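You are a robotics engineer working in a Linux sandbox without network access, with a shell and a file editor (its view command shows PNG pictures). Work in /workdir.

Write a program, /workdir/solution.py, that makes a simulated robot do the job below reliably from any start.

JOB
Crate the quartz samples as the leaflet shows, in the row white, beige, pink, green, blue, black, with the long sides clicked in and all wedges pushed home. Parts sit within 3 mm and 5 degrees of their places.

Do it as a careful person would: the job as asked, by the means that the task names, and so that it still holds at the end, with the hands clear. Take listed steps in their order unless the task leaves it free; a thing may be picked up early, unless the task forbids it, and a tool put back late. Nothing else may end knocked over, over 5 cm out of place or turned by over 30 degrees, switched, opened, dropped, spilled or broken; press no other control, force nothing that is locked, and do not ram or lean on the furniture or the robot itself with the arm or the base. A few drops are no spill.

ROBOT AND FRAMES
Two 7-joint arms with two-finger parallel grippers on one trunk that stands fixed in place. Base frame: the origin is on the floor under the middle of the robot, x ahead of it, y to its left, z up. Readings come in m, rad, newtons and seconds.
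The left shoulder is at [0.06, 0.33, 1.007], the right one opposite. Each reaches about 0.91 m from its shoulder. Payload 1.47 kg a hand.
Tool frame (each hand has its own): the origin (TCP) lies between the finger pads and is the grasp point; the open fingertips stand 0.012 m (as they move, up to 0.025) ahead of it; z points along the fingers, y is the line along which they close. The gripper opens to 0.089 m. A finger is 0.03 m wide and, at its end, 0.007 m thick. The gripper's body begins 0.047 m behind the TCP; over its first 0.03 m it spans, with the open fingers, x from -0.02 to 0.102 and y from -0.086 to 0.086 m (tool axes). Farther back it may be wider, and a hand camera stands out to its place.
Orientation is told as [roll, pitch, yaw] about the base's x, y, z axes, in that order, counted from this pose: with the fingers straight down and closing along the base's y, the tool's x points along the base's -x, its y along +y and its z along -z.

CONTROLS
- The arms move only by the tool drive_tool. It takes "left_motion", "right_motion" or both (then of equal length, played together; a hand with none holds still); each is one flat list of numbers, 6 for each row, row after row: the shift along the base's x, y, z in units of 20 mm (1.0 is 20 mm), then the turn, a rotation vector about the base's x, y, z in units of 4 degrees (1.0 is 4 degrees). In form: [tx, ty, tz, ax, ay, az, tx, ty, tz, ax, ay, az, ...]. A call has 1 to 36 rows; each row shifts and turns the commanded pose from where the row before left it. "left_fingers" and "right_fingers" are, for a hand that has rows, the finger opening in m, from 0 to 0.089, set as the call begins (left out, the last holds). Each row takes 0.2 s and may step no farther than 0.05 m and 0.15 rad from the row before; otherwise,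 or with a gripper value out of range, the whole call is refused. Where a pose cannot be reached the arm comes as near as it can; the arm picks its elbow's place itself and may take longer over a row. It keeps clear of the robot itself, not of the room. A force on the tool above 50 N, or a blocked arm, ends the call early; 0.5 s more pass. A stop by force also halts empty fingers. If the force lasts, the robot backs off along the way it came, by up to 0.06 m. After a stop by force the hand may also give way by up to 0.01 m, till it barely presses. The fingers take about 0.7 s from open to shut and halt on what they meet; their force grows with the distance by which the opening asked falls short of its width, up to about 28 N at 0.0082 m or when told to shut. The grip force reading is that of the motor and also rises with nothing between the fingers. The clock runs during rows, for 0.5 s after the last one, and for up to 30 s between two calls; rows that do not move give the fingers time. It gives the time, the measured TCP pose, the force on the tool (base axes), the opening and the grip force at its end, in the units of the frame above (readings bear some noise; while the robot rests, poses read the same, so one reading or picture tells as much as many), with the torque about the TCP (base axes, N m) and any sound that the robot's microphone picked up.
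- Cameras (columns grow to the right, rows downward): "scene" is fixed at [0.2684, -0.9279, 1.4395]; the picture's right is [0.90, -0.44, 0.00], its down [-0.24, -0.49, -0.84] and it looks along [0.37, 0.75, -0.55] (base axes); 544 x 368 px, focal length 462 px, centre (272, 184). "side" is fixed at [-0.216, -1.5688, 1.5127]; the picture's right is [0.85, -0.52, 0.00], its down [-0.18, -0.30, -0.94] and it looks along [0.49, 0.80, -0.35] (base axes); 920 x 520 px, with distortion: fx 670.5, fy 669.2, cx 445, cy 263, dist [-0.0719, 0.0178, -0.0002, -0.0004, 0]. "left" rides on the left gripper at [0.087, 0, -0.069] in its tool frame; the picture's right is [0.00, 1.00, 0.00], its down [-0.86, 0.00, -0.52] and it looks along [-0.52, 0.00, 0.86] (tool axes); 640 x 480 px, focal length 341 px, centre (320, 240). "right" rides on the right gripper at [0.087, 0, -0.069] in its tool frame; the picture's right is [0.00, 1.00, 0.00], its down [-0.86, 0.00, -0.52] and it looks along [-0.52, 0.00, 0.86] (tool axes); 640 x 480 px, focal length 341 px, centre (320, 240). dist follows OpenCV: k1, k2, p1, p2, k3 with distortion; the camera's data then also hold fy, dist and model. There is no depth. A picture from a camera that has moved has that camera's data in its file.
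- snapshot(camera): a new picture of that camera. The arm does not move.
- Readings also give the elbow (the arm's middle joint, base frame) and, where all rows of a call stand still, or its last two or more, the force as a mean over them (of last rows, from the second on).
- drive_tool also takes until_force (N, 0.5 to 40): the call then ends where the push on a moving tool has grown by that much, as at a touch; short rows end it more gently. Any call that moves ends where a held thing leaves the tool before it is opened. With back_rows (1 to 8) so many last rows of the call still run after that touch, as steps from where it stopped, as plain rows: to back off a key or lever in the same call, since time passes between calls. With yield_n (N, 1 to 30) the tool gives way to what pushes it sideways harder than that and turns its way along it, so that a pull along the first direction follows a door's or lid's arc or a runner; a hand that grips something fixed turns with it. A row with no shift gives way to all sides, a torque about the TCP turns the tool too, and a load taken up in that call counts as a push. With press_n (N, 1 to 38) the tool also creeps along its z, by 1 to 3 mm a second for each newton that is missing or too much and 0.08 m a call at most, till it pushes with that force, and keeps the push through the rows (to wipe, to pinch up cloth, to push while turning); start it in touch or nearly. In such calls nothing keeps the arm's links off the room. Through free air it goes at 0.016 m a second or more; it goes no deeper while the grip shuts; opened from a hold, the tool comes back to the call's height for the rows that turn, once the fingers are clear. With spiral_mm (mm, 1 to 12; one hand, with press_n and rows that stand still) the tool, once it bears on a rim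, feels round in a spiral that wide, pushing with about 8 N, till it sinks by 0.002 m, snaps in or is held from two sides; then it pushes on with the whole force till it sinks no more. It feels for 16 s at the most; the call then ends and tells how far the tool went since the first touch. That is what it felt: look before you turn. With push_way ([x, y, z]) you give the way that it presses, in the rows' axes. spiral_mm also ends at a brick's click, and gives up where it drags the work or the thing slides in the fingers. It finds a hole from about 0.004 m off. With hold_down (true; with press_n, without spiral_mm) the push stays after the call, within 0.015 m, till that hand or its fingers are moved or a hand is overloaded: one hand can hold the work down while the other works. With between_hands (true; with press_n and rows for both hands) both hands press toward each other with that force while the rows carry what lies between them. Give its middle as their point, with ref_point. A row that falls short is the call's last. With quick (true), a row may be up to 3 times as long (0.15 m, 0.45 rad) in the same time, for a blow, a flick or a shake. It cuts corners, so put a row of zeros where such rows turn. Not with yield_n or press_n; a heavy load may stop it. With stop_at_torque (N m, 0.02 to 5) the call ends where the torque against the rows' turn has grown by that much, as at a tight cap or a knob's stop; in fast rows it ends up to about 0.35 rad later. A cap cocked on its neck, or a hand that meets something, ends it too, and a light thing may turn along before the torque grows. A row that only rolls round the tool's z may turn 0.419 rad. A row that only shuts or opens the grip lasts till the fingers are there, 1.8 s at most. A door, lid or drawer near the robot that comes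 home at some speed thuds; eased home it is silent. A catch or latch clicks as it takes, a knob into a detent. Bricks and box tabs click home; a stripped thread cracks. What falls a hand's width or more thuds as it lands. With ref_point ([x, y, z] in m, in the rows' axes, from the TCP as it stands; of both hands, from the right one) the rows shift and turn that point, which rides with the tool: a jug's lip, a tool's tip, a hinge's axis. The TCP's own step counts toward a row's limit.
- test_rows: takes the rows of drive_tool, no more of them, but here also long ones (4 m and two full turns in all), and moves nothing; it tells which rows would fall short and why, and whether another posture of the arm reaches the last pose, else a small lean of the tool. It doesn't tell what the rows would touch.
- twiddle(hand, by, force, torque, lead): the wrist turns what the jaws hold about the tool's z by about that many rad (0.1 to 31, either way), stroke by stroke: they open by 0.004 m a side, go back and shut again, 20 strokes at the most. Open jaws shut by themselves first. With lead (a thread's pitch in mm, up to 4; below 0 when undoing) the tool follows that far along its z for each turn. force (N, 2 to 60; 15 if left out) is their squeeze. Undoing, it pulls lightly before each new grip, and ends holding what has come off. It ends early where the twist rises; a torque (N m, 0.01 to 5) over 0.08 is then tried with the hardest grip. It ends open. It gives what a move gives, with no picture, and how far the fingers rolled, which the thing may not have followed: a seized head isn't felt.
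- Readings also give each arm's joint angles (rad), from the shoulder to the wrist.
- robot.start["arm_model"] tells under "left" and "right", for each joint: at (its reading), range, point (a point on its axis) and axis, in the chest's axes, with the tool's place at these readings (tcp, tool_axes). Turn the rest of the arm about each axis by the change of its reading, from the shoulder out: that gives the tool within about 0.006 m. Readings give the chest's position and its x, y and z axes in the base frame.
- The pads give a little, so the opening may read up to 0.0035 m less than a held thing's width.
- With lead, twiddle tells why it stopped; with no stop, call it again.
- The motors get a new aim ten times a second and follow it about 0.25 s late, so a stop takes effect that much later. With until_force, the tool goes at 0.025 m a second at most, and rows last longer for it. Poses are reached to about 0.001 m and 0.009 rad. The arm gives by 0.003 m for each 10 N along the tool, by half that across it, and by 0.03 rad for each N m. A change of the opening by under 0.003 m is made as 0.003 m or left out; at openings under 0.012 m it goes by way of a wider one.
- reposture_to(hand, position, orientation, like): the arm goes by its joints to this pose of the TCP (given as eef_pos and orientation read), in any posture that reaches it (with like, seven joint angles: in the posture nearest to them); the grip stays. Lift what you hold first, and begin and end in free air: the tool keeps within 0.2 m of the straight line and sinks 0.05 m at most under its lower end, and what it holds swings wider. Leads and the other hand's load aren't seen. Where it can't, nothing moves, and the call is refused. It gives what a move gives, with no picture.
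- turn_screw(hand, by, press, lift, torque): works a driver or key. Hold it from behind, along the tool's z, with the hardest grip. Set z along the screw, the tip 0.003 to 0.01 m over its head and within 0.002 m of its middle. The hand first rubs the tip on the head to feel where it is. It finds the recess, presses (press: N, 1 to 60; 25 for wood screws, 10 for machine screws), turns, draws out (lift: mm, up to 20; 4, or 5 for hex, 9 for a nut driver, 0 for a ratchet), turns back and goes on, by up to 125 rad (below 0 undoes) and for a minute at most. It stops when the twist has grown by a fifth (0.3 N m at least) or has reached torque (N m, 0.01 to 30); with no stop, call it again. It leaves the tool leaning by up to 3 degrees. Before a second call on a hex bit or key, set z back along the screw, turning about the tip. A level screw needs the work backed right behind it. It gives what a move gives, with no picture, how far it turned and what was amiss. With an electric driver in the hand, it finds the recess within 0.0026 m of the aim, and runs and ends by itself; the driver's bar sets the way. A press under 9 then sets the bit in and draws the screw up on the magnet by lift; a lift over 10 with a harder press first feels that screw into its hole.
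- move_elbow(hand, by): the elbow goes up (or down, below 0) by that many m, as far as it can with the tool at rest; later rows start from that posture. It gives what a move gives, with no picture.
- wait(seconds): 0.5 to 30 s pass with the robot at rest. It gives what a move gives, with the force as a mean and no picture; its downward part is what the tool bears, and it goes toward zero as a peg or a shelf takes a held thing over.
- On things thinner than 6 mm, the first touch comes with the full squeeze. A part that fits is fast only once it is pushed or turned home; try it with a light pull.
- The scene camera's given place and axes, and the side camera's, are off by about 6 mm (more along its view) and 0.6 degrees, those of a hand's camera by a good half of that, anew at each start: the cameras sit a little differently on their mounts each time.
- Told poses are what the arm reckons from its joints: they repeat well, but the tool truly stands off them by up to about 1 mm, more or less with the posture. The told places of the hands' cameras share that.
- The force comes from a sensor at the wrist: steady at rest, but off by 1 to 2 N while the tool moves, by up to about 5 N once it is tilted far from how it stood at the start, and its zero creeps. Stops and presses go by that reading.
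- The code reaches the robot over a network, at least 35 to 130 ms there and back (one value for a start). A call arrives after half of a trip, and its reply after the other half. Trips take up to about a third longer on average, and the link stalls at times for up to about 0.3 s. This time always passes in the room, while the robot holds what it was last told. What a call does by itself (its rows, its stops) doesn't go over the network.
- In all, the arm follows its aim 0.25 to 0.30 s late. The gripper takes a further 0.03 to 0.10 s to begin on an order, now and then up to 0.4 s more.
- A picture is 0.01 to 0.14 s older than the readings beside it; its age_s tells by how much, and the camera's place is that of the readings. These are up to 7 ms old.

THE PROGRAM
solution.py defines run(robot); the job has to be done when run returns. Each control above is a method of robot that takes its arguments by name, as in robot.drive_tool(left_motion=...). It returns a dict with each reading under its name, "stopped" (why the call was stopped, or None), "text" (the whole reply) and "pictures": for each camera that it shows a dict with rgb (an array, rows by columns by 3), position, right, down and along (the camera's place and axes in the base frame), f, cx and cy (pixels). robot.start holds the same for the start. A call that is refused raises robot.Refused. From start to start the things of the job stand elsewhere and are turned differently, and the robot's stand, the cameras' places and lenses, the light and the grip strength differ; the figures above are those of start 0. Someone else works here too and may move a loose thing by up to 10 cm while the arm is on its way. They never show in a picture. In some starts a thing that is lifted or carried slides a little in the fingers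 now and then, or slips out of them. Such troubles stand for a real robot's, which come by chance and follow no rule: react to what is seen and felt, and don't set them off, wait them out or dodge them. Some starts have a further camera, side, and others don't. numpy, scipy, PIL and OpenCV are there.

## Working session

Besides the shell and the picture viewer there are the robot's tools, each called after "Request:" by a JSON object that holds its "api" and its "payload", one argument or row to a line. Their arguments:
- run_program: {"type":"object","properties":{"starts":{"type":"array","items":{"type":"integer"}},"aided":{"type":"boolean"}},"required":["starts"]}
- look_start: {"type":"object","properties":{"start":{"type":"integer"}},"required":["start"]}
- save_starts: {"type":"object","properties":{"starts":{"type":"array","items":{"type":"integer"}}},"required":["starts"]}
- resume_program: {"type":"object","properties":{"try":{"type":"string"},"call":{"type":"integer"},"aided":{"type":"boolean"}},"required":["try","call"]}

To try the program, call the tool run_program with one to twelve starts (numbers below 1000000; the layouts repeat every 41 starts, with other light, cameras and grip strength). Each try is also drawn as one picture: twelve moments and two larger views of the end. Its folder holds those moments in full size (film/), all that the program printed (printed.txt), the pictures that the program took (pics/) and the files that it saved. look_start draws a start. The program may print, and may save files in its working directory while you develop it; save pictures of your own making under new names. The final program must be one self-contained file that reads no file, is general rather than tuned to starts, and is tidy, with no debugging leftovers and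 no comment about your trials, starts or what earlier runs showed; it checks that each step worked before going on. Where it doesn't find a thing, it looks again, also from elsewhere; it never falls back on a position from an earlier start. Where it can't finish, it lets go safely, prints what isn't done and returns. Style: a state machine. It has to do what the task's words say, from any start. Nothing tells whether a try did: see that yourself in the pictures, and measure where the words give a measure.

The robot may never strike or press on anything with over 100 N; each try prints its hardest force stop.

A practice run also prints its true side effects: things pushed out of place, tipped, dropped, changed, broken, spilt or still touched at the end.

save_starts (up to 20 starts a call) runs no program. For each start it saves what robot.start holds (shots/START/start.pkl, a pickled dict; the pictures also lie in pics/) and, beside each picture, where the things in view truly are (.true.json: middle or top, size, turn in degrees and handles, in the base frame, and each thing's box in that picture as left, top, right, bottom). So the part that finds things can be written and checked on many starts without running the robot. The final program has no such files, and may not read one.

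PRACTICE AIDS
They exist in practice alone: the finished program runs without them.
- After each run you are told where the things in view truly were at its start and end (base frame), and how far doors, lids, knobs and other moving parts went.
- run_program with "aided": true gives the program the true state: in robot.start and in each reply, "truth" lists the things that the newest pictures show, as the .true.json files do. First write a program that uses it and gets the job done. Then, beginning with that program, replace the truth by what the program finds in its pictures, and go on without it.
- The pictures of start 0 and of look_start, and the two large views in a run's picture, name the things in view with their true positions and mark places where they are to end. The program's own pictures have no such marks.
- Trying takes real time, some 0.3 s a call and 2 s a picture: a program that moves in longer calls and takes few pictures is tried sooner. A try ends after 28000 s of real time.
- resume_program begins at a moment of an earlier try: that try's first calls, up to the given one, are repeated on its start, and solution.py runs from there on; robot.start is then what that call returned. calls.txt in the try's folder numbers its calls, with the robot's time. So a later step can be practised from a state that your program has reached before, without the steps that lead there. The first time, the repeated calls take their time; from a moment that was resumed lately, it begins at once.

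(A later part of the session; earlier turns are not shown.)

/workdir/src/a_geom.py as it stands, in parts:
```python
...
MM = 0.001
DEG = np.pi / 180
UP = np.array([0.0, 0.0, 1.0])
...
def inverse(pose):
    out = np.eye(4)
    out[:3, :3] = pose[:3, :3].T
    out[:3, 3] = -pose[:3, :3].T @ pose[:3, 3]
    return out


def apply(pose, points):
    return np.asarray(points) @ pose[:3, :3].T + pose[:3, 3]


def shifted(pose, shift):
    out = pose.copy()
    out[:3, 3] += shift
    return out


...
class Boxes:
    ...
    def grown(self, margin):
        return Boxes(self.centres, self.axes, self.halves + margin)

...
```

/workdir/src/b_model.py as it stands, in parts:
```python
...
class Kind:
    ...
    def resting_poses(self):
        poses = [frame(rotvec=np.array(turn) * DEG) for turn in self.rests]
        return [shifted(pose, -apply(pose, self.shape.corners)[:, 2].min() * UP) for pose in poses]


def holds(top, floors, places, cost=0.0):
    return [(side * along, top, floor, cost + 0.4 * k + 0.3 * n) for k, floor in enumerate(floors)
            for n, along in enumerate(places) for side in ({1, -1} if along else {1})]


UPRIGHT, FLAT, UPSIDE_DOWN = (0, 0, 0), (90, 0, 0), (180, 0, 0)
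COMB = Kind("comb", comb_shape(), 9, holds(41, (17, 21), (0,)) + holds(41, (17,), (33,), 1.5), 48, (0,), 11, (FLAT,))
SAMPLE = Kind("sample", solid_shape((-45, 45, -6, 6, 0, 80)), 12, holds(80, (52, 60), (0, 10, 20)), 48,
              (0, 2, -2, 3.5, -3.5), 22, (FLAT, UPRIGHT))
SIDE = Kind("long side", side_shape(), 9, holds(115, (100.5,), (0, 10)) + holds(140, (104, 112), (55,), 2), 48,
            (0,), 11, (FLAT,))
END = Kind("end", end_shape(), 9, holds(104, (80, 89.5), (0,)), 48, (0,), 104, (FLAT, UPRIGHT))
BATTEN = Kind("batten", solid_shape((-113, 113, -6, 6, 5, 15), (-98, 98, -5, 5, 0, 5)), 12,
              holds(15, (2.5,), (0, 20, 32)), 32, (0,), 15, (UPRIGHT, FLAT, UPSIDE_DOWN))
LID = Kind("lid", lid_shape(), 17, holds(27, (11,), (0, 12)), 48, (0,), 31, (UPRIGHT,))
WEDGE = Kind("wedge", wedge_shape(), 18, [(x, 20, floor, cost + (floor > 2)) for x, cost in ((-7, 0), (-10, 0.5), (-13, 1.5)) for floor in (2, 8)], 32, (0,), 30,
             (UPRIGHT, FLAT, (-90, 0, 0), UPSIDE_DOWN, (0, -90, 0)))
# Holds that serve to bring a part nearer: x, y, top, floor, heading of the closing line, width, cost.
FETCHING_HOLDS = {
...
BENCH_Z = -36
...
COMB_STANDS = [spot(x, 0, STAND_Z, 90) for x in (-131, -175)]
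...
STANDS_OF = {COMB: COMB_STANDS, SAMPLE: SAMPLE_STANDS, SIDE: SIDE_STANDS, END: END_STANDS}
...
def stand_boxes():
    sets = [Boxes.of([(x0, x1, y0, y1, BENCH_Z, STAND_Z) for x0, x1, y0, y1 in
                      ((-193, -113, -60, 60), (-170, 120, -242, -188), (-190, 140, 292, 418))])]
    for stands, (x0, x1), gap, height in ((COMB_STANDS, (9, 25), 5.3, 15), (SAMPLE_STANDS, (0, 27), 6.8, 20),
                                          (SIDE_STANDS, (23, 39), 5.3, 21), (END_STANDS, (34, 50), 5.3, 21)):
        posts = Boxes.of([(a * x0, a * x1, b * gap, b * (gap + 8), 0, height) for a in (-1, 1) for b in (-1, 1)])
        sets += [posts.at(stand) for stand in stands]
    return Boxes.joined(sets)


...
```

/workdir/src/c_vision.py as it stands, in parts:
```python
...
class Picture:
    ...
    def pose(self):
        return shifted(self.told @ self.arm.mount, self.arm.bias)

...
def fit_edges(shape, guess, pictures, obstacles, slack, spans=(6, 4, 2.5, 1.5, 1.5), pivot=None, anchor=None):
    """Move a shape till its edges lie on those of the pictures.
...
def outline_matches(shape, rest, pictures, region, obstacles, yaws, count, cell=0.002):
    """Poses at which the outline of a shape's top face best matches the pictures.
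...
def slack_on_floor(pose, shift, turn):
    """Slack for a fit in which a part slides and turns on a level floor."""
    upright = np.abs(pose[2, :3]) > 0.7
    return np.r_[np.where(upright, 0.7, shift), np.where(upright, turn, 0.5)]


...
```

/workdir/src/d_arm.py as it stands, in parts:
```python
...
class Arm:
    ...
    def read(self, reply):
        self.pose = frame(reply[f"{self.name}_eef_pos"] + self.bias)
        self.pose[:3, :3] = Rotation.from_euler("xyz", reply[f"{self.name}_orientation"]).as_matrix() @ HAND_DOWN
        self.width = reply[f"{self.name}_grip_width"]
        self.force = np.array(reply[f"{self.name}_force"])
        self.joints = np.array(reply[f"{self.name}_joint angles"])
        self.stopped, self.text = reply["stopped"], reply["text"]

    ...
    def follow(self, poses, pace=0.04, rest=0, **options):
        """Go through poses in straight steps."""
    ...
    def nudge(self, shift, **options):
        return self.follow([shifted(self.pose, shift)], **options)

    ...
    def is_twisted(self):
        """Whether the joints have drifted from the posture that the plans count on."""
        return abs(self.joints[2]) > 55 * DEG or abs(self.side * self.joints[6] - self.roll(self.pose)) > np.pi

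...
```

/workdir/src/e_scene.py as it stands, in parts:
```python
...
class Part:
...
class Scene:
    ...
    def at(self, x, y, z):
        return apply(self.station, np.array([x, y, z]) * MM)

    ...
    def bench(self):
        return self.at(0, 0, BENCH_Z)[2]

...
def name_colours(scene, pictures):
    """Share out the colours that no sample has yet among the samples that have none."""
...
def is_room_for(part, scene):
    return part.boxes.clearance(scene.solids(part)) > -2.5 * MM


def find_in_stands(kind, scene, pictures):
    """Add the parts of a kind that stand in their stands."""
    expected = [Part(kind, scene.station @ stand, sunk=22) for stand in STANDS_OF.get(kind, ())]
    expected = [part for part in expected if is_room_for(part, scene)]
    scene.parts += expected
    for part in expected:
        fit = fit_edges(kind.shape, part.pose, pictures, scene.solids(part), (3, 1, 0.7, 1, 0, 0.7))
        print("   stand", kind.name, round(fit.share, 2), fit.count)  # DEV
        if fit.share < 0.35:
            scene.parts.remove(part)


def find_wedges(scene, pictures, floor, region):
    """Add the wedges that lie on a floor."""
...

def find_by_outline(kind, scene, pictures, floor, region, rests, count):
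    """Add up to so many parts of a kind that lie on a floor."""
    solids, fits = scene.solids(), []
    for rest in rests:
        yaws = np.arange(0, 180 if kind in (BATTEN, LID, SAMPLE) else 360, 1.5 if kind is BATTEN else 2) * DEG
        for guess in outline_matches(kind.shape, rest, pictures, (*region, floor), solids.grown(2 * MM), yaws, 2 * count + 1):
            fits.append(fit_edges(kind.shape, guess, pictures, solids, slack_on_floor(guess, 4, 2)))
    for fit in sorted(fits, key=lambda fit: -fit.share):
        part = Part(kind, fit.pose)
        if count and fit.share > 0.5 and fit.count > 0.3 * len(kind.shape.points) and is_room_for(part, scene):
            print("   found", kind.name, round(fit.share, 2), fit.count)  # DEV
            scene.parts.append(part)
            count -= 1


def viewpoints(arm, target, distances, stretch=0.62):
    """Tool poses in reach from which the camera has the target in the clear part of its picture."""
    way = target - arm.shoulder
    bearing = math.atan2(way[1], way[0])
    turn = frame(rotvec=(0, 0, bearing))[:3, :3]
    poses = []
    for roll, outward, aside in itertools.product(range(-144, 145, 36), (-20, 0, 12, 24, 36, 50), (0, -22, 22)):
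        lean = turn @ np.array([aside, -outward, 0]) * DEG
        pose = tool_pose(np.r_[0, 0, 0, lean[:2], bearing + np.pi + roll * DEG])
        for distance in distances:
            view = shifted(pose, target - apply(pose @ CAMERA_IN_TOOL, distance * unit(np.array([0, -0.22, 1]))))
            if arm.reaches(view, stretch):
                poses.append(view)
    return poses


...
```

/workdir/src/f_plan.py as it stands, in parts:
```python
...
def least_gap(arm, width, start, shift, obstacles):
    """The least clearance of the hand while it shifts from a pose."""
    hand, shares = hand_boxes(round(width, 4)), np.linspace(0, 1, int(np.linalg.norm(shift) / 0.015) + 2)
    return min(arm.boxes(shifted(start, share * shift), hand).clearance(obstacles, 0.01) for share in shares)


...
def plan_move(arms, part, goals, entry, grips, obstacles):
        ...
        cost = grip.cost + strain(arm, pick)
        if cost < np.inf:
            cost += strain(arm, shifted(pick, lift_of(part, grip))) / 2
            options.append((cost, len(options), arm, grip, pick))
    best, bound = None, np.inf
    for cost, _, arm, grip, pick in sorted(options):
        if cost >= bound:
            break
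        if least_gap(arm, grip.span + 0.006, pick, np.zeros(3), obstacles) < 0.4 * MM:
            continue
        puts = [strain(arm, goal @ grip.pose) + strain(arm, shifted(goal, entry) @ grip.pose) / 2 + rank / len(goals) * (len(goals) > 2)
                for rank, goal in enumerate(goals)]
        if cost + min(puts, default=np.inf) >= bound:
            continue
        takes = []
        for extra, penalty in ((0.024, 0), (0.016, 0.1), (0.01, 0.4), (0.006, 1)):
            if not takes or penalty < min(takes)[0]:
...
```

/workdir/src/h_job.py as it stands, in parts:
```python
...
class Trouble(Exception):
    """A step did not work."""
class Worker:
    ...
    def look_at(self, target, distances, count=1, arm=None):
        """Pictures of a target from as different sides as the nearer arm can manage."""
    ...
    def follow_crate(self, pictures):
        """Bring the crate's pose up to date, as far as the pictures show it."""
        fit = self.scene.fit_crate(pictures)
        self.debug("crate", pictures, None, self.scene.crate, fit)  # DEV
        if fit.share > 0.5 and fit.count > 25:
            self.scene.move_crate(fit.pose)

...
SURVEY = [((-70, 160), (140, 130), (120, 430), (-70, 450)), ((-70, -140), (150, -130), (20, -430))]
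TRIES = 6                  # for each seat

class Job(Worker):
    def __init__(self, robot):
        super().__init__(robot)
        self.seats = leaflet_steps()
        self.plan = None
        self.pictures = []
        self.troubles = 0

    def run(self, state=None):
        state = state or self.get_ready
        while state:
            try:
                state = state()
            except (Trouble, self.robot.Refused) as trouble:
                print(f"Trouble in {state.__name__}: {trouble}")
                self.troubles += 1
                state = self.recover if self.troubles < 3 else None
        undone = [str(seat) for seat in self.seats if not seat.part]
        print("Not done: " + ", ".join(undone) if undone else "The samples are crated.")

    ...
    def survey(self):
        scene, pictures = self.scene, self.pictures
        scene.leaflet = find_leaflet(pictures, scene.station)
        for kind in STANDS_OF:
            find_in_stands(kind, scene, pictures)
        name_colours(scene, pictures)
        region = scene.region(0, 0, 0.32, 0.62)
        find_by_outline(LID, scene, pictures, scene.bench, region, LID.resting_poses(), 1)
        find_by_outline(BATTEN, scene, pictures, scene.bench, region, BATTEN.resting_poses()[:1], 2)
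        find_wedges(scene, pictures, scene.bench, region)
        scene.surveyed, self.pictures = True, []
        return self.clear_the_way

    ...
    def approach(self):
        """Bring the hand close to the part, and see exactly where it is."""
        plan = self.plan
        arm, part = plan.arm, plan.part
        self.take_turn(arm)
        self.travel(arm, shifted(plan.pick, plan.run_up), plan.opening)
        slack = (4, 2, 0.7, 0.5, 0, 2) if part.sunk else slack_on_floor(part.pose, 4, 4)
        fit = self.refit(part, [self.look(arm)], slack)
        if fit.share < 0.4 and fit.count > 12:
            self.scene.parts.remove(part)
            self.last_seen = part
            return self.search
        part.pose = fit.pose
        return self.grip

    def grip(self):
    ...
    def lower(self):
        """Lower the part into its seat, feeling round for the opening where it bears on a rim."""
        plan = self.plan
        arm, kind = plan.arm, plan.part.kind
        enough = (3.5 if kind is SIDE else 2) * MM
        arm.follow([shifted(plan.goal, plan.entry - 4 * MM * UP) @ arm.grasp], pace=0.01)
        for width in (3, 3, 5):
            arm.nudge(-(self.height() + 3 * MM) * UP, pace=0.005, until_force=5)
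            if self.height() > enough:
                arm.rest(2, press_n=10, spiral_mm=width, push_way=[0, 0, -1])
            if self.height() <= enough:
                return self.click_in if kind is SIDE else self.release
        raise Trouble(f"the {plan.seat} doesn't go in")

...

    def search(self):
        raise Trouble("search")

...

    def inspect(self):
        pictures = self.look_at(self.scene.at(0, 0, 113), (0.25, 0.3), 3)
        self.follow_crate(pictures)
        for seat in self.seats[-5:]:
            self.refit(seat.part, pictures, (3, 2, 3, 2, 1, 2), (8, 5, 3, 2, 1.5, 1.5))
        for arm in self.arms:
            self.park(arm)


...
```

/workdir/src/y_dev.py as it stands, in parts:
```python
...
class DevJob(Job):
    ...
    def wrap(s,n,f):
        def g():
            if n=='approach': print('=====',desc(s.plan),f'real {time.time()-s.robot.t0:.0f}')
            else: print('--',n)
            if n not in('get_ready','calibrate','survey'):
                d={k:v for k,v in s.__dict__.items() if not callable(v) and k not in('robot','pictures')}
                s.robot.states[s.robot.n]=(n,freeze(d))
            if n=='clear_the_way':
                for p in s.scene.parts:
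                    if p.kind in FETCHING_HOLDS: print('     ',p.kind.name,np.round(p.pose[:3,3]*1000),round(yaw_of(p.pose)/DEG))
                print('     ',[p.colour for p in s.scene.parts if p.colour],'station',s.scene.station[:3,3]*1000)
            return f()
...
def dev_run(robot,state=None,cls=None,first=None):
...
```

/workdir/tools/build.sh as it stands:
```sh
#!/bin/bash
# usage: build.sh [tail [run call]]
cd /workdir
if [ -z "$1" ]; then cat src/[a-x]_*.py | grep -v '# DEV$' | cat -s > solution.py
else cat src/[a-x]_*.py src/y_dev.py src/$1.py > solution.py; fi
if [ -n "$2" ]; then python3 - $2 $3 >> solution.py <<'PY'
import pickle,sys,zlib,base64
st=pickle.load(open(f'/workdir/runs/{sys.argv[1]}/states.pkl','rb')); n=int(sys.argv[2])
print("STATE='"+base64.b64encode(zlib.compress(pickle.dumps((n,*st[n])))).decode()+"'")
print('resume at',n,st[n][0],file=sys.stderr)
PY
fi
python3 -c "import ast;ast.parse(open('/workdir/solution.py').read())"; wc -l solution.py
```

Request:
{"api": "run_program", "payload": {
  "starts": [3]
}}

```text
start 3: the program ran to its end; ended at 175 s after 71 calls; force stops 0; side effects: none; picture: runs/011_start3/film.png
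truly, at the start (base frame, m): notched comb middle [0.45, 0.02, 0.766], turned -90.0 degrees; short crate end middle [0.512, 0.33, 0.798], turned 0.0 degrees; padded batten middle [0.787, 0.077, 0.747], turned -88.0 degrees; notched comb middle [0.494, 0.02, 0.766], turned -90.0 degrees; short crate end middle [0.688, 0.33, 0.798], turned 0.0 degrees; padded batten middle [0.644, 0.23, 0.747], turned -25.0 degrees; white quartz sample middle [0.625, -0.195, 0.786], turned -90.0 degrees; beige quartz sample middle [0.475, -0.195, 0.786], turned -90.0 degrees; pink quartz sample middle [0.725, -0.195, 0.786], turned -90.0 degrees; green quartz sample middle [0.525, -0.195, 0.786], turned -90.0 degrees; blue quartz sample middle [0.675, -0.195, 0.786], turned -90.0 degrees; black quartz sample middle [0.575, -0.195, 0.786], turned -90.0 degrees; slotted crate lid middle [0.597, -0.437, 0.753], turned 137.0 degrees; red crate wedge middle [0.725, 0.499, 0.75], turned -68.0 degrees; red crate wedge middle [0.494, 0.165, 0.75], turned 14.0 degrees; red crate wedge middle [0.417, -0.043, 0.75], turned -9.0 degrees
truly, at the end (base frame, m): notched comb middle [0.45, 0.02, 0.766], turned -90.0 degrees; short crate end middle [0.512, 0.33, 0.798], turned 0.0 degrees; padded batten middle [0.757, 0.268, 0.747], turned 0.0 degrees; notched comb middle [0.652, 0.023, 0.786], turned 90.0 degrees; short crate end middle [0.688, 0.33, 0.798], turned 0.0 degrees; padded batten middle [0.573, 0.258, 0.747], turned -25.0 degrees; white quartz sample middle [0.625, -0.195, 0.786], turned -90.0 degrees; beige quartz sample middle [0.475, -0.195, 0.786], turned -90.0 degrees; pink quartz sample middle [0.725, -0.195, 0.786], turned -90.0 degrees; green quartz sample middle [0.525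, -0.195, 0.786], turned -90.0 degrees; blue quartz sample middle [0.675, -0.195, 0.786], turned -90.0 degrees; black quartz sample middle [0.575, -0.195, 0.786], turned -90.0 degrees; slotted crate lid middle [0.597, -0.437, 0.753], turned 137.0 degrees; red crate wedge middle [0.725, 0.499, 0.75], turned -68.0 degrees; red crate wedge middle [0.494, 0.165, 0.75], turned 14.0 degrees; red crate wedge middle [0.417, -0.043, 0.75], turned -9.0 degrees
1] share 0.57 n 150 doubt [0.1 0.1 0.2 0.3 0.1 0.1]
   fit crate [-0.4  0.  -0.2 -0.   0.  -0.1] share 0.95 n 115 doubt [0.1 0.1 0.1 0.  0.  0.1] crate-station [-0.4  0.  -0.2 -0.1]
-- lower
   #59 t=134.8 l rows=1  pos=[651.2  23.1 826.5] F=[0.0, 0.3, -0.3] w=9.2 g=28.4 J=[ 54  55 -47  74  48  67  92] 
   at [-0.6 -0.1 17.1  0.4  0.   0. ]
   #60 t=136.4 l rows=5 force=5 pos=[651.7  22.6 818.7] F=[0.4, -0.3, 0.0] w=9.2 g=27.6 J=[ 55  56 -47  74  50  67  92] stopped in row 5 (left): FORCE
   at [-0.1  0.4  9.3  0.4  0.   0. ]
   #61 t=154.5 l rows=2 n=10 mm=3 way=[ 0  0 -1] pos=[652.7  22.9 806.4] F=[-6.1, -1.3, 10.0] w=9.2 g=28.4 J=[ 53  56 -44  73  48  66  92] the left tool went since the first touch: [0.0013, 0.001, -0.0023]
   at [-0.3  1.1 -3.  -0.  -0.1 -0.4]
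-- release
   #62 t=156.8 l rows=3 fingers=0.015 pos=[652.7  22.9 806.4] F=[0.0, 0.4, -0.1] w=15.2 g=0.0 J=[ 53  56 -44  74  48  65  92] 
   #63 t=158.8 l rows=6  pos=[654.6  32.8 860.9] F=[0.1, 0.3, -0.1] w=15.2 g=0.0 J=[ 53  52 -46  72  44  70  94] 
   fit crate [ 0.6  2.  -0.2  0.   0.  -0.2] share 0.73 n 332 doubt [0.1 0.1 0.1 0.  0.  0.1] crate-station [ 0.2  2.  -0.3 -0.3]
   fit part [-0.6  0.4  0.4  0.4  0.2  0.1] share 0.69 n 210 doubt [0.2 0.1 0.3 0.4 0.2 0.1]
-- choose
===== near comb: left tilt0 lean0 tw0 x-0 z41 open33 cost0.1 real 155
   #65 t=165.3 l rows=28 fingers=0.033 pos=[451.7  20.1 847.7] F=[0.0, 0.2, 0.0] w=33.1 g=0.0 J=[ 63  16 -25 120   9  46 -58] 
   fit part [-0.3  0.4 -0.2  0.  -0.  -0.1] share 0.71 n 233 doubt [0.1 0.1 0.2 0.3 0.  0.1]
-- grip
   #67 t=166.8 l rows=3  pos=[452.1  20.2 817.8] F=[0.0, 0.3, 0.4] w=33.1 g=0.1 J=[ 61  19 -24 121  11  42 -60] 
   #68 t=168.8 l rows=7 force=4 pos=[452.   19.4 787.3] F=[-0.1, 0.3, 0.1] w=33.1 g=0.2 J=[ 60  23 -22 121  14  38 -61] 
   #69 t=170.3 l rows=3 fingers=0.0 pos=[450.7  19.6 787.5] F=[-3.5, 1.5, 2.7] w=24.8 g=27.6 J=[ 60  23 -22 121  14  39 -61] 
   #70 t=172.6 l rows=3 fingers=0.033 pos=[450.7  19.6 787.6] F=[0.1, 0.5, -0.1] w=33.1 g=0.0 J=[ 60  23 -22 121  13  39 -61] 
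   #71 t=174.7 l rows=7  pos=[453.6  20.3 848.2] F=[0.2, 0.6, -0.3] w=33.1 g=0.1 J=[ 61  16 -23 120   9  46 -58] 
Trouble in grip: the fingers didn't shut on the comb
-- recover
Not done: near comb, white sample, beige sample, pink sample, green sample, blue sample, black sample, far long side, near long side, right end, left end, far batten, near batten, lid, far right wedge, far left wedge, near right wedge, near left wedge
real 163.39128637313843
```

```bash
cd /workdir && cut -c1-220 runs/011_start3/printed.txt | head -130
```

```text
-- get_ready
   #1 t=4.3 reposture left J=[ -5 -24 -18 119  -1  68 -22] None
   #2 t=7.5 reposture right J=[ -5 -24 -18 119  -1  68 -22] None
-- calibrate
   #3 t=13.1 l rows=24 fingers=0.089 pos=[584.  -51.7 962.9] F=[0.1, 0.3, 0.3] w=88.8 g=0.0 J=[ 35  45  16  56 -32  89 -86] 
   #5 t=17.1 l rows=16 fingers=0.089 pos=[587.3 120.4 951.9] F=[0.0, 0.3, -0.6] w=88.8 g=0.2 J=[ -10   10   25  116   35   41 -110] 
   #7 t=21.1 l rows=16 fingers=0.089 pos=[556.8  58.4 966.1] F=[0.3, 0.0, -0.2] w=88.8 g=0.0 J=[  8   4  21 122  -3  30   2] 
   #9 t=25.4 l rows=17 fingers=0.089 pos=[629.8 111.6 959.4] F=[-0.1, 0.1, -0.5] w=88.8 g=0.0 J=[ 3 23 13 92 22 61 47] 
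   #11 t=29.0 l rows=14 fingers=0.089 pos=[658.1  93.8 965.5] F=[-0.3, 0.1, -0.5] w=88.8 g=0.0 J=[ 14  41   1  59  21  85 126] 
   #13 t=35.0 l rows=25 fingers=0.089 pos=[ 473.6  205.6 1061.1] F=[0.4, 0.2, -0.1] w=88.8 g=0.2 J=[ 14 -27   2 136   1  48  -1] 
   #15 t=37.5 l rows=8 fingers=0.089 pos=[ 680.7  171.9 1060.1] F=[0.0, 0.2, 0.1] w=88.8 g=0.0 J=[13 14  2 93 -1 49  0] 
   #17 t=40.4 l rows=10 fingers=0.089 pos=[ 659.9  434.8 1061.1] F=[0.2, -0.1, 0.0] w=88.8 g=0.0 J=[ -1   7  -9 101   2  47  -2] 
   #19 t=42.9 l rows=8 fingers=0.089 pos=[ 471.5  446.  1060.7] F=[0.5, 0.2, 0.1] w=88.8 g=0.0 J=[ -5 -28  -9 136  -7  48   6] 
   #21 t=44.9 l rows=6  pos=[ 450.   499.9 1120.3] F=[0.1, 0.3, 0.2] w=88.8 g=0.2 J=[ -1 -24 -21 119  -2  68 -21] 
   #22 t=50.2 r rows=23 fingers=0.089 pos=[551.9 -19.3 962.8] F=[-0.2, -0.3, -0.2] w=88.8 g=0.2 J=[  33    7   -1  118    0   31 -108] 
   #24 t=54.7 r rows=18 fingers=0.089 pos=[554.5  69.5 963.4] F=[-0.1, -0.1, 0.2] w=88.8 g=0.1 J=[ 55  28 -10  84 -22  63 -13] 
   #26 t=57.7 r rows=11 fingers=0.089 pos=[561.5 -20.8 966.6] F=[-0.1, -0.1, 0.2] w=88.8 g=0.1 J=[ 43   8 -11 116   3  32  -2] 
   #28 t=62.0 r rows=17 fingers=0.089 pos=[636.7 -70.9 961.4] F=[-0.2, 0.0, 0.0] w=88.8 g=0.1 J=[ 30  29 -18  84  36  68  41] 
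   #30 t=65.8 r rows=15 fingers=0.089 pos=[589.3  -7.8 976.4] F=[0.0, -0.5, -0.1] w=88.8 g=0.2 J=[ 61  24 -36  93  17  57 133] 
   #32 t=71.2 r rows=22 fingers=0.089 pos=[ 472.3 -155.4 1061.2] F=[0.0, 0.0, -0.1] w=88.8 g=0.0 J=[ 63 -29 -34 132 -24  50  18] 
   #34 t=73.7 r rows=8 fingers=0.089 pos=[ 691.2 -136.  1059.9] F=[-0.1, 0.0, -0.3] w=88.8 g=0.0 J=[ 55  24 -48  87  24  54 -14] 
   #36 t=76.6 r rows=10 fingers=0.089 pos=[ 555.9 -399.1 1060. ] F=[-0.3, -0.1, 0.1] w=88.8 g=0.0 J=[ 53 -24 -53 123 -28  50  20] 
-- survey
   stand comb 0.6 4622
   stand comb 0.56 4278
   stand sample 0.64 503
   stand sample 0.55 578
   stand sample 0.55 637
   stand sample 0.63 664
   stand sample 0.55 610
   stand sample 0.58 628
   stand long side 0.53 1969
   stand long side 0.58 1284
   stand end 0.61 1516
   stand end 0.63 1375
   found lid 0.63 1473
   found batten 0.65 1012
   found batten 0.64 1105
-- clear_the_way
      lid [ 598. -437.  740.] 137
      batten [790.  77. 740.] 92
      batten [646. 230. 740.] 155
      wedge [500. 151. 740.] 103
      wedge [417. -57. 741.] 80
      wedge [ 428. -122.  740.] -101
      wedge [714. 494. 740.] 22
      ['beige', 'green', 'black', 'white', 'blue', 'pink'] station [627.24  20.15 776.67]
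===== fetch batten: left tilt-31 lean-10 tw30 x4 z35 open58 cost3.8 real 67
   #38 t=89.2 r rows=7  pos=[ 448.2 -500.3 1119.5] F=[-0.1, 0.0, 0.1] w=88.8 g=0.1 J=[ 43 -42 -48 118 -30  75   2] 
   #39 t=93.5 l rows=18 fingers=0.058 pos=[758.7  96.6 824.8] F=[0.2, 0.3, -0.6] w=58.0 g=0.0 J=[ 17  45   1  86  30  20 -70] 
   fit part [ 0.2  0.7 -0.   0.  -0.   0.2] share 0.70 n 64 doubt [0.6 0.2 0.7 0.5 0.5 0.1]
-- grip
   #41 t=95.1 l rows=4  pos=[770.7  87.6 800.6] F=[0.3, 0.4, -0.2] w=58.0 g=0.0 J=[ 17  51   2  81  30  20 -70] 
   #42 t=97.2 l rows=7 force=4 pos=[783.3  78.  774.5] F=[0.3, 0.1, 0.1] w=58.0 g=0.1 J=[ 18  57   1  75  29  21 -67] 
   #43 t=98.9 l rows=3 fingers=0.0 pos=[783.8  78.  773.8] F=[0.3, 0.1, -0.6] w=12.0 g=27.4 J=[ 18  57   1  74  29  21 -68] 
   #44 t=99.7 l rows=1  pos=[783.4  78.1 779.7] F=[0.1, 0.0, -0.7] w=12.0 g=28.3 J=[ 18  56   1  75  29  21 -67] 
-- carry
   #45 t=105.2 l rows=24  pos=[754.5 260.6 787.2] F=[0.5, 0.3, 0.2] w=12.0 g=27.7 J=[ 41  52 -37  96  30  14  -9] 
-- put_down
   #46 t=106.7 l rows=4 force=3 pos=[754.  260.8 772.6] F=[0.5, 0.3, 0.4] w=12.0 g=27.7 J=[ 40  54 -36  96  31  13  -9] 
   #47 t=108.4 l rows=3 fingers=0.044 pos=[754.1 260.7 774. ] F=[1.6, 0.9, 2.6] w=43.9 g=0.0 J=[ 40  54 -36  96  31  13  -9] 
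   #48 t=110.3 l rows=6  pos=[723.6 250.4 823.7] F=[0.5, 0.5, 0.2] w=44.5 g=0.0 J=[ 48  45 -42 105  28  15  -7] 
   fit part [-1.8 -2.2  0.9 -0.  -0.  -0.3] share 0.52 n 96 doubt [0.6 0.1 0.3 0.5 0.5 0.1]
-- clear_the_way
      lid [ 598. -437.  740.] 137
      batten [760. 268. 740.] 180
      batten [646. 230. 740.] 155
      wedge [500. 151. 740.] 103
      wedge [417. -57. 741.] 80
      wedge [ 428. -122.  740.] -101
      wedge [714. 494. 740.] 22
      ['beige', 'green', 'black', 'white', 'blue', 'pink'] station [627.24  20.15 776.67]
-- choose
===== far comb: left tilt8 lean0 tw0 x-2 z43 open33 cost0.2 real 95
   #50 t=118.0 l rows=19 fingers=0.033 pos=[496.4   9.4 848.9] F=[0.1, 0.4, 0.3] w=33.1 g=0.1 J=[ 63  28 -28 103   8  57 -57] 
   fit part [-0.1  0.2 -0.4 -0.2  0.  -0.1] share 0.73 n 249 doubt [0.1 0.1 0.2 0.3 0.  0.1]
-- grip
   #52 t=119.6 l rows=4  pos=[495.5  15.1 818.8] F=[-0.1, 0.2, 0.2] w=33.1 g=0.0 J=[ 63  29 -27 106   8  52 -58] 
   #53 t=121.7 l rows=6 force=4 pos=[496.7  19.1 789.3] F=[0.0, 0.3, 0.2] w=33.1 g=0.1 J=[ 61  32 -26 107   9  48 -58] 
   #54 t=123.4 l rows=3 fingers=0.0 pos=[495.7  18.2 789.6] F=[-2.8, -0.4, 0.8] w=9.2 g=27.7 J=[ 61  32 -26 107  10  49 -59] 
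   #55 t=124.8 l rows=4  pos=[496.8  18.6 818. ] F=[0.0, 0.3, -0.4] w=9.2 g=28.2 J=[ 61  29 -27 107   8  52 -58] 
-- carry
   #56 t=132.8 l rows=36  pos=[653.   21.5 829.1] F=[0.2, 0.1, -0.3] w=9.2 g=28.0 J=[ 54  55 -46  73  48  68  92] 
   #57 t=133.7 l rows=1  pos=[653.1  21.3 829.6] F=[0.1, 0.2, -0.2] w=9.2 g=27.9 J=[ 54  55 -46  73  48  68  92] 
   fit part [ 0.8  1.4 -0.6  0.3 -0.5  0.1] share 0.57 n 150 doubt [0.1 0.1 0.2 0.3 0.1 0.1]
   fit crate [-0.4  0.  -0.2 -0.   0.  -0.1] share 0.95 n 115 doubt [0.1 0.1 0.1 0.  0.  0.1] crate-station [-0.4  0.  -0.2 -0.1]
-- lower
   #59 t=134.8 l rows=1  pos=[651.2  23.1 826.5] F=[0.0, 0.3, -0.3] w=9.2 g=28.4 J=[ 54  55 -47  74  48  67  92] 
   at [-0.6 -0.1 17.1  0.4  0.   0. ]
   #60 t=136.4 l rows=5 force=5 pos=[651.7  22.6 818.7] F=[0.4, -0.3, 0.0] w=9.2 g=27.6 J=[ 55  56 -47  74  50  67  92] stopped in row 5 (left): FORCE
   at [-0.1  0.4  9.3  0.4  0.   0. ]
   #61 t=154.5 l rows=2 n=10 mm=3 way=[ 0  0 -1] pos=[652.7  22.9 806.4] F=[-6.1, -1.3, 10.0] w=9.2 g=28.4 J=[ 53  56 -44  73  48  66  92] the left tool went since the first touch: [0.0013, 0.001, -0.0023]
   at [-0.3  1.1 -3.  -0.  -0.1 -0.4]
-- release
   #62 t=156.8 l rows=3 fingers=0.015 pos=[652.7  22.9 806.4] F=[0.0, 0.4, -0.1] w=15.2 g=0.0 J=[ 53  56 -44  74  48  65  92] 
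   #63 t=158.8 l rows=6  pos=[654.6  32.8 860.9] F=[0.1, 0.3, -0.1] w=15.2 g=0.0 J=[ 53  52 -46  72  44  70  94] 
   fit crate [ 0.6  2.  -0.2  0.   0.  -0.2] share 0.73 n 332 doubt [0.1 0.1 0.1 0.  0.  0.1] crate-station [ 0.2  2.  -0.3 -0.3]
   fit part [-0.6  0.4  0.4  0.4  0.2  0.1] share 0.69 n 210 doubt [0.2 0.1 0.3 0.4 0.2 0.1]
-- choose
===== near comb: left tilt0 lean0 tw0 x-0 z41 open33 cost0.1 real 155
   #65 t=165.3 l rows=28 fingers=0.033 pos=[451.7  20.1 847.7] F=[0.0, 0.2, 0.0] w=33.1 g=0.0 J=[ 63  16 -25 120   9  46 -58] 
   fit part [-0.3  0.4 -0.2  0.  -0.  -0.1] share 0.71 n 233 doubt [0.1 0.1 0.2 0.3 0.  0.1]
-- grip
   #67 t=166.8 l rows=3  pos=[452.1  20.2 817.8] F=[0.0, 0.3, 0.4] w=33.1 g=0.1 J=[ 61  19 -24 121  11  42 -60] 
   #68 t=168.8 l rows=7 force=4 pos=[452.   19.4 787.3] F=[-0.1, 0.3, 0.1] w=33.1 g=0.2 J=[ 60  23 -22 121  14  38 -61] 
   #69 t=170.3 l rows=3 fingers=0.0 pos=[450.7  19.6 787.5] F=[-3.5, 1.5, 2.7] w=24.8 g=27.6 J=[ 60  23 -22 121  14  39 -61] 
   #70 t=172.6 l rows=3 fingers=0.033 pos=[450.7  19.6 787.6] F=[0.1, 0.5, -0.1] w=33.1 g=0.0 J=[ 60  23 -22 121  13  39 -61] 
   #71 t=174.7 l rows=7  pos=[453.6  20.3 848.2] F=[0.2, 0.6, -0.3] w=33.1 g=0.1 J=[ 61  16 -23 120   9  46 -58] 
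Trouble in grip: the fingers didn't shut on the comb
-- recover
Not done: near comb, white sample, beige sample, pink sample, green sample, blue sample, black sample, far long side, near long side, right end, left end, far batten, near batten, lid, far right wedge, far left wedge, ne
real 163.39128637313843
```

View /workdir/runs/011_start3/film.png

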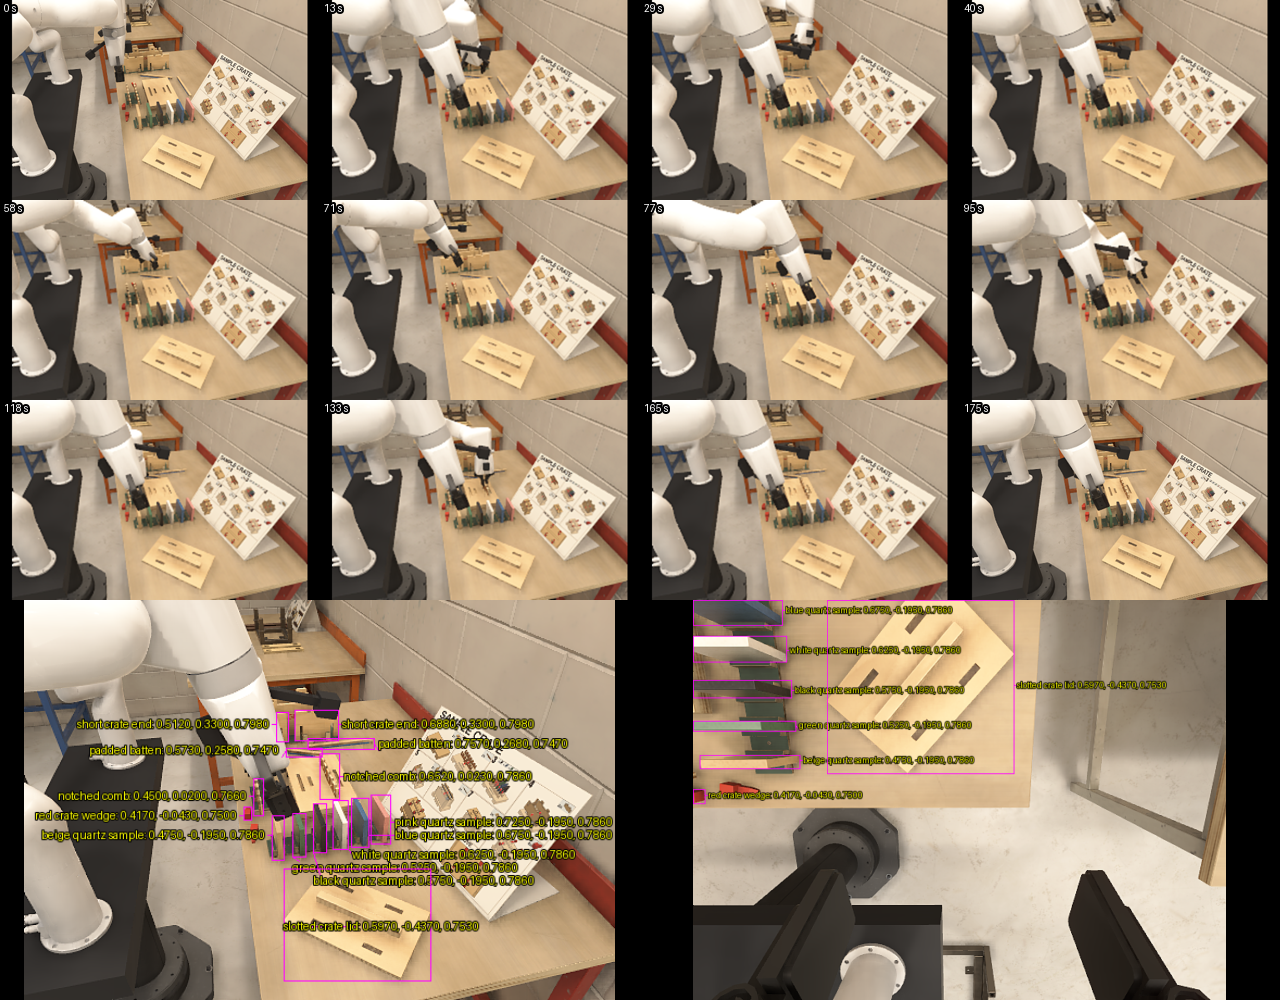

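```bash
cd /workdir && python3 - <<'EOF'
p='src/b_model.py'; s=open(p).read()
s=s.replace("holds(41, (17, 21), (0,)) + holds(41, (17,), (33,), 1.5)","holds(41, (21, 25), (0,)) + holds(41, (21,), (33,), 1.5)")
s=s.replace("(COMB_STANDS, (9, 25), 5.3, 15)","(COMB_STANDS, (9, 25), 5.3, 17)")
open(p,'w').write(s)
p='src/d_arm.py'; s=open(p).read()
s=s.replace("> 55 * DEG or","> 70 * DEG or")
open(p,'w').write(s)
p='src/f_plan.py'; s=open(p).read()
s=s.replace("        if least_gap(arm, grip.span + 0.006, pick, np.zeros(3), obstacles) < 0.4 * MM:","        if min(least_gap(arm, width, pick, np.zeros(3), obstacles) for width in (grip.span + 0.006, grip.width)) < 0.4 * MM:")
s=s.replace("np.linspace(0, 1, int(np.linalg.norm(shift) / 0.015) + 2)","np.linspace(0, 1, math.ceil(np.linalg.norm(shift) / 0.015) + 1)")
open(p,'w').write(s)

p='src/e_scene.py'; s=open(p).read()
s=s.replace('''def viewpoints(''','''def forget_moved(scene, pictures):
    """Drop the parts, other than those in the crate, that the pictures show to be gone."""
    for part in [part for part in scene.parts if not part.seated and not part.sunk]:
        fit = fit_edges(part.kind.shape, part.pose, pictures, scene.solids(part), slack_on_floor(part.pose, 3, 3))
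        if fit.count > 0.3 * len(part.kind.shape.points):
            if fit.share < 0.45:
                scene.parts.remove(part)
            else:
                part.pose = fit.pose


def find_missing(scene, pictures, region, kinds):
    """Look for all that is missing of some kinds: first as parts are laid out, then as they may have fallen."""
    def missing(kind):
        return KIT[kind] - sum(part.kind is kind for part in scene.parts)

    for kind in kinds:
        if missing(kind):
            find_in_stands(kind, scene, pictures)
    floors = [(scene.bench, region), (scene.at(0, 0, 0)[2], scene.region(0, 0, 0.1, 0.15))]
    if any(part.kind is LID and part.seated for part in scene.parts):
        floors.append((scene.at(0, 0, 113)[2], floors[1][1]))
    for (floor, area), kind in itertools.product(floors, kinds):
        if missing(kind) and kind is WEDGE:
            find_wedges(scene, pictures, floor, area)
        elif missing(kind):
            find_by_outline(kind, scene, pictures, floor, area, missing(kind))
    name_colours(scene, pictures)


def viewpoints(''')
i=s.index("def find_by_outline"); j=s.index("def forget_moved")
s=s[:i]+'''def find_by_outline(kind, scene, pictures, floor, region, count):
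    """Add up to so many parts of a kind that lie on a floor."""
    solids, fits = scene.solids(), []
    yaws = np.arange(0, 180 if kind in (BATTEN, LID, SAMPLE) else 360, 1.5 if kind is BATTEN else 2) * DEG
    rests = kind.resting_poses()
    for rest in rests[:1] if kind is BATTEN else rests:
        for guess in outline_matches(kind.shape, rest, pictures, (*region, floor), solids.grown(2 * MM), yaws, 2 * count + 1):
            fits.append(fit_edges(kind.shape, guess, pictures, solids, slack_on_floor(guess, 4, 2)))
    for fit in sorted(fits, key=lambda fit: -fit.share):
        part = Part(kind, fit.pose)
        if count and fit.share > 0.5 and fit.count > 0.3 * len(kind.shape.points) and is_room_for(part, scene):
            print("   found", kind.name, round(fit.share, 2), fit.count)  # DEV
            scene.parts.append(part)
            count -= 1


'''+s[j:]
s=s.replace("        if fit.share < 0.35:\n            scene.parts.remove(part)","        if fit.share < 0.4 or fit.count < 20:\n            scene.parts.remove(part)")
open(p,'w').write(s)
p='src/b_model.py'; s=open(p).read()
s=s.replace("# Holds that serve","KIT = {COMB: 2, SAMPLE: 6, SIDE: 2, END: 2, LID: 1, BATTEN: 2, WEDGE: 4}\n\n# Holds that serve")
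open(p,'w').write(s)

p='src/h_job.py'; s=open(p).read()
i=s.index("        for kind in STANDS_OF:"); j=s.index("        scene.surveyed, self.pictures")
s=s[:i]+"        find_missing(scene, pictures, scene.region(*WHOLE_BENCH), KIT)\n"+s[j:]
s=s.replace("TRIES = 6 ","WHOLE_BENCH = (0, 0, 0.34, 0.64)\nTRIES = 6 ")
s=s.replace('''            self.scene.parts.remove(part)
            self.last_seen = part
            return self.search
''','''            return self.lose(part)
''')
s=s.replace('''        for width in (3, 3, 5):
            arm.nudge(-(self.height() + 3 * MM) * UP, pace=0.005, until_force=5)
            if self.height() > enough:
                arm.rest(2, press_n=10, spiral_mm=width, push_way=[0, 0, -1])
            if self.height() <= enough:
                return self.click_in if kind is SIDE else self.release
''','''        spirals = [3, 3, 5]
        while spirals:
            height = self.height()
            arm.nudge(-(height + 3 * MM) * UP, pace=0.005, until_force=5)
            if self.height() > max(enough, height - MM):
                arm.rest(2, press_n=9, spiral_mm=spirals.pop(0), push_way=[0, 0, -1])
            self.check_hold(arm)
            if self.height() <= enough:
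                return self.click_in if kind is SIDE else self.release
''')
i=s.index("    def search(self)"); j=s.index("    def inspect(self)")
s=s[:i]+'''    # ---- when things go wrong

    def check_hold(self, arm):
        if arm.width < self.plan.grip.width - 4 * MM:
            raise Trouble(f"the {arm.held.kind.name} has left the fingers")

    def lose(self, part):
        self.scene.parts.remove(part)
        self.lost = part
        return self.search

    def search(self):
        """Look for a part: round where it was last seen, then all over the bench."""
        scene, lost, self.lost = self.scene, self.lost, None
        if lost:
            x, y, _ = apply(inverse(scene.station), lost.middle) / MM
            pictures = self.look_at(scene.at(x, y, BENCH_Z), (0.3, 0.36), 3)
            region, kinds = scene.region(x, y, 0.2, 0.2), [lost.kind]
        else:
            self.surveys += 1
            if self.surveys > 3:
                return None
            pictures = [picture for arm, spots in zip(self.arms, SURVEY) for x, y in spots
                        for picture in self.look_at(scene.at(x, y, BENCH_Z), (0.36, 0.42), self.surveys, arm)]
            region, kinds = scene.region(*WHOLE_BENCH), KIT
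        self.follow_crate(pictures)
        forget_moved(scene, pictures)
        find_missing(scene, pictures, region, kinds)
        return self.choose if self.seats[0].part else self.clear_the_way

    def recover(self):
        """Get the hand free, and take up the step again from what it still holds."""
        plan = self.plan
        if not plan:
            return None
        arm, part = plan.arm, plan.part
        if not arm.held:
            return self.choose
        part.pose = arm.pose @ inverse(arm.grasp)
        if arm.width > plan.grip.width - 4 * MM:
            if np.linalg.norm((part.pose - plan.goal)[:3, 3]) < np.linalg.norm(plan.entry):
                arm.follow([shifted(part.pose, plan.goal[:3, 3] + plan.entry - part.pose[:3, 3]) @ arm.grasp], pace=0.008)
            return self.carry
        arm.held = None
        arm.nudge(0.04 * UP, pace=0.012)
        return self.lose(part)

'''+s[j:]
s=s.replace("        self.troubles = 0\n","        self.lost = None\n        self.troubles = self.surveys = 0\n")
s=s.replace("self.troubles < 3","self.troubles < 4")
open(p,'w').write(s)
EOF
tools/build.sh z_run 011_start3 64
```

```text
1863 solution.pyresume at 64 approach
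```

```bash
cd /workdir && cat > src/z_run.py <<'EOF'
def run(robot):
    dev_run(robot,globals().get('STATE'),first=globals().get('FIRST'))
EOF
sed -i 's|^python3 -c "import ast|if [ -n "$4" ]; then echo "FIRST=\\"$4\\"" >> solution.py; fi\npython3 -c "import ast|' tools/build.sh; sed -i 's/s.robot.states\[s.robot.n\]=(n,freeze(d))/s.robot.states.setdefault(s.robot.n,(n,freeze(d)))/' src/y_dev.py; tools/build.sh z_run 011_start3 64 choose; tail -c 100 solution.py
```

```text
1864 solution.py
d7OKJk/MLsZlXKNHEdZrGoR4THcKzPyz/FZgExDXaFYU4+gEpNQ2qM4exC43qTQMA9xAsjpZMD/AHpVI50='
FIRST="choose"resume at 64 approach
```

Request:
{"api": "resume_program", "payload": {
  "try": "011_start3",
  "call": 64
}}

```text
start 3: the program ran to its end; ended at 204 s after 24 calls; force stops 0; side effects: cr tile0 is still touched; picture: runs/012_start3/film.png
truly, at the start (base frame, m): notched comb middle [0.45, 0.02, 0.766], turned -90.0 degrees; short crate end middle [0.512, 0.33, 0.798], turned 0.0 degrees; padded batten middle [0.787, 0.077, 0.747], turned -88.0 degrees; notched comb middle [0.494, 0.02, 0.766], turned -90.0 degrees; short crate end middle [0.688, 0.33, 0.798], turned 0.0 degrees; padded batten middle [0.644, 0.23, 0.747], turned -25.0 degrees; white quartz sample middle [0.625, -0.195, 0.786], turned -90.0 degrees; beige quartz sample middle [0.475, -0.195, 0.786], turned -90.0 degrees; pink quartz sample middle [0.725, -0.195, 0.786], turned -90.0 degrees; green quartz sample middle [0.525, -0.195, 0.786], turned -90.0 degrees; blue quartz sample middle [0.675, -0.195, 0.786], turned -90.0 degrees; black quartz sample middle [0.575, -0.195, 0.786], turned -90.0 degrees; slotted crate lid middle [0.597, -0.437, 0.753], turned 137.0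 degrees; red crate wedge middle [0.725, 0.499, 0.75], turned -68.0 degrees; red crate wedge middle [0.494, 0.165, 0.75], turned 14.0 degrees; red crate wedge middle [0.417, -0.043, 0.75], turned -9.0 degrees
truly, at the end (base frame, m): notched comb middle [0.6, 0.022, 0.786], turned -90.0 degrees; short crate end middle [0.512, 0.33, 0.798], turned 0.0 degrees; padded batten middle [0.757, 0.268, 0.747], turned 0.0 degrees; notched comb middle [0.652, 0.023, 0.786], turned 90.0 degrees; short crate end middle [0.688, 0.33, 0.798], turned 0.0 degrees; padded batten middle [0.573, 0.258, 0.747], turned -25.0 degrees; white quartz sample middle [0.626, 0.069, 0.879], turned -170.0 degrees; beige quartz sample middle [0.475, -0.195, 0.786], turned -90.0 degrees; pink quartz sample middle [0.725, -0.195, 0.786], turned -90.0 degrees; green quartz sample middle [0.525, -0.195, 0.786], turned -90.0 degrees; blue quartz sample middle [0.675, -0.195, 0.786], turned -90.0 degrees; black quartz sample middle [0.575, -0.195, 0.786], turned -90.0 degrees; slotted crate lid middle [0.597, -0.437, 0.753], turned 137.0 degrees; red crate wedge middle [0.725, 0.499, 0.75], turned -68.0 degrees; red crate wedge middle [0.494, 0.165, 0.75], turned 14.0 degrees; red crate wedge middle [0.417, -0.043, 0.75], turned -9.0 degrees
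.5 0.2 0.1]
-- choose
===== white sample: right tilt16 lean0 tw0 x-3 z79 open36 cost0.6 real 13
   #78 t=185.7 l rows=17  pos=[ 450.4  500.  1121.3] F=[0.6, 0.4, 0.2] w=14.8 g=0.1 J=[ 29 -33 -41 118 -19  71  -8] 
   #79 t=190.0 r rows=18 fingers=0.036 pos=[ 625.6 -215.6  883.2] F=[0.1, -0.4, -0.1] w=36.4 g=0.0 J=[ 131  -51 -108   99  -37   61  -58] 
   fit part [-1.4 -0.2 -0.1  0.  -0.  -0. ] share 0.77 n 34 doubt [0.2 0.4 0.6 0.5 0.  0.3]
-- grip
   #81 t=191.5 r rows=3  pos=[ 625.2 -206.3  854.3] F=[0.0, 0.0, 0.0] w=36.4 g=0.1 J=[ 133  -53 -110  100  -40   58  -57] 
   #82 t=193.3 r rows=6 force=4 pos=[ 625.2 -200.1  825.3] F=[0.0, 0.0, 0.3] w=36.4 g=0.0 J=[ 134  -56 -113  101  -42   55  -57] 
   #83 t=195.0 r rows=3 fingers=0.0 pos=[ 625.1 -200.1  825.3] F=[-0.2, -0.1, -0.2] w=12.0 g=28.2 J=[ 134  -56 -113  101  -42   55  -57] 
   #84 t=196.5 r rows=4  pos=[ 624.6 -199.8  853.5] F=[0.0, 0.0, -1.9] w=12.0 g=28.0 J=[ 133  -54 -110  100  -40   58  -57] 
-- carry
   #85 t=201.4 r rows=27  pos=[623.6  66.7 919.8] F=[-0.4, 0.8, -1.9] w=12.0 g=27.7 J=[175 -70 -93  72 -83  86  57] right hand out of reach, approached as far as the arm can: row 21 (row 21: joint 1 at its end (1 is at the shoulder); short by 0.014 m and 0.07 rad)
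Trouble in carry: the arm fell short
-- recover
-- carry
   #86 t=202.3 r rows=5  pos=[624.4  66.9 919.5] F=[0.0, 0.3, -1.8] w=12.0 g=28.3 J=[175 -72 -91  72 -85  88  58] right hand out of reach, approached as far as the arm can: row 1 (row 1: joint 1 at its end (1 is at the shoulder); short by 0.009 m and 0.035 rad)
Trouble in carry: the arm fell short
-- recover
-- carry
   #87 t=203.1 r rows=5  pos=[624.2  67.3 918.6] F=[0.0, 0.0, -2.0] w=12.0 g=27.5 J=[176 -72 -91  72 -85  88  58] right hand out of reach, approached as far as the arm can: row 1 (row 1: joint 1 at its end (1 is at the shoulder); short by 0.01 m and 0.035 rad)
Trouble in carry: the arm fell short
-- recover
-- carry
   #88 t=204.0 r rows=5  pos=[624.3  67.1 917.9] F=[-0.1, 0.0, -2.0] w=12.0 g=27.8 J=[175 -72 -91  73 -85  87  58] right hand out of reach, approached as far as the arm can: row 1 (row 1: joint 1 at its end (1 is at the shoulder); short by 0.01 m and 0.035 rad)
Trouble in carry: the arm fell short
Not done: white sample, beige sample, pink sample, green sample, blue sample, black sample, far long side, near long side, right end, left end, far batten, near batten, lid, far right wedge, far left wedge, near right wedge, near left wedge
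real 30.829050064086914
```

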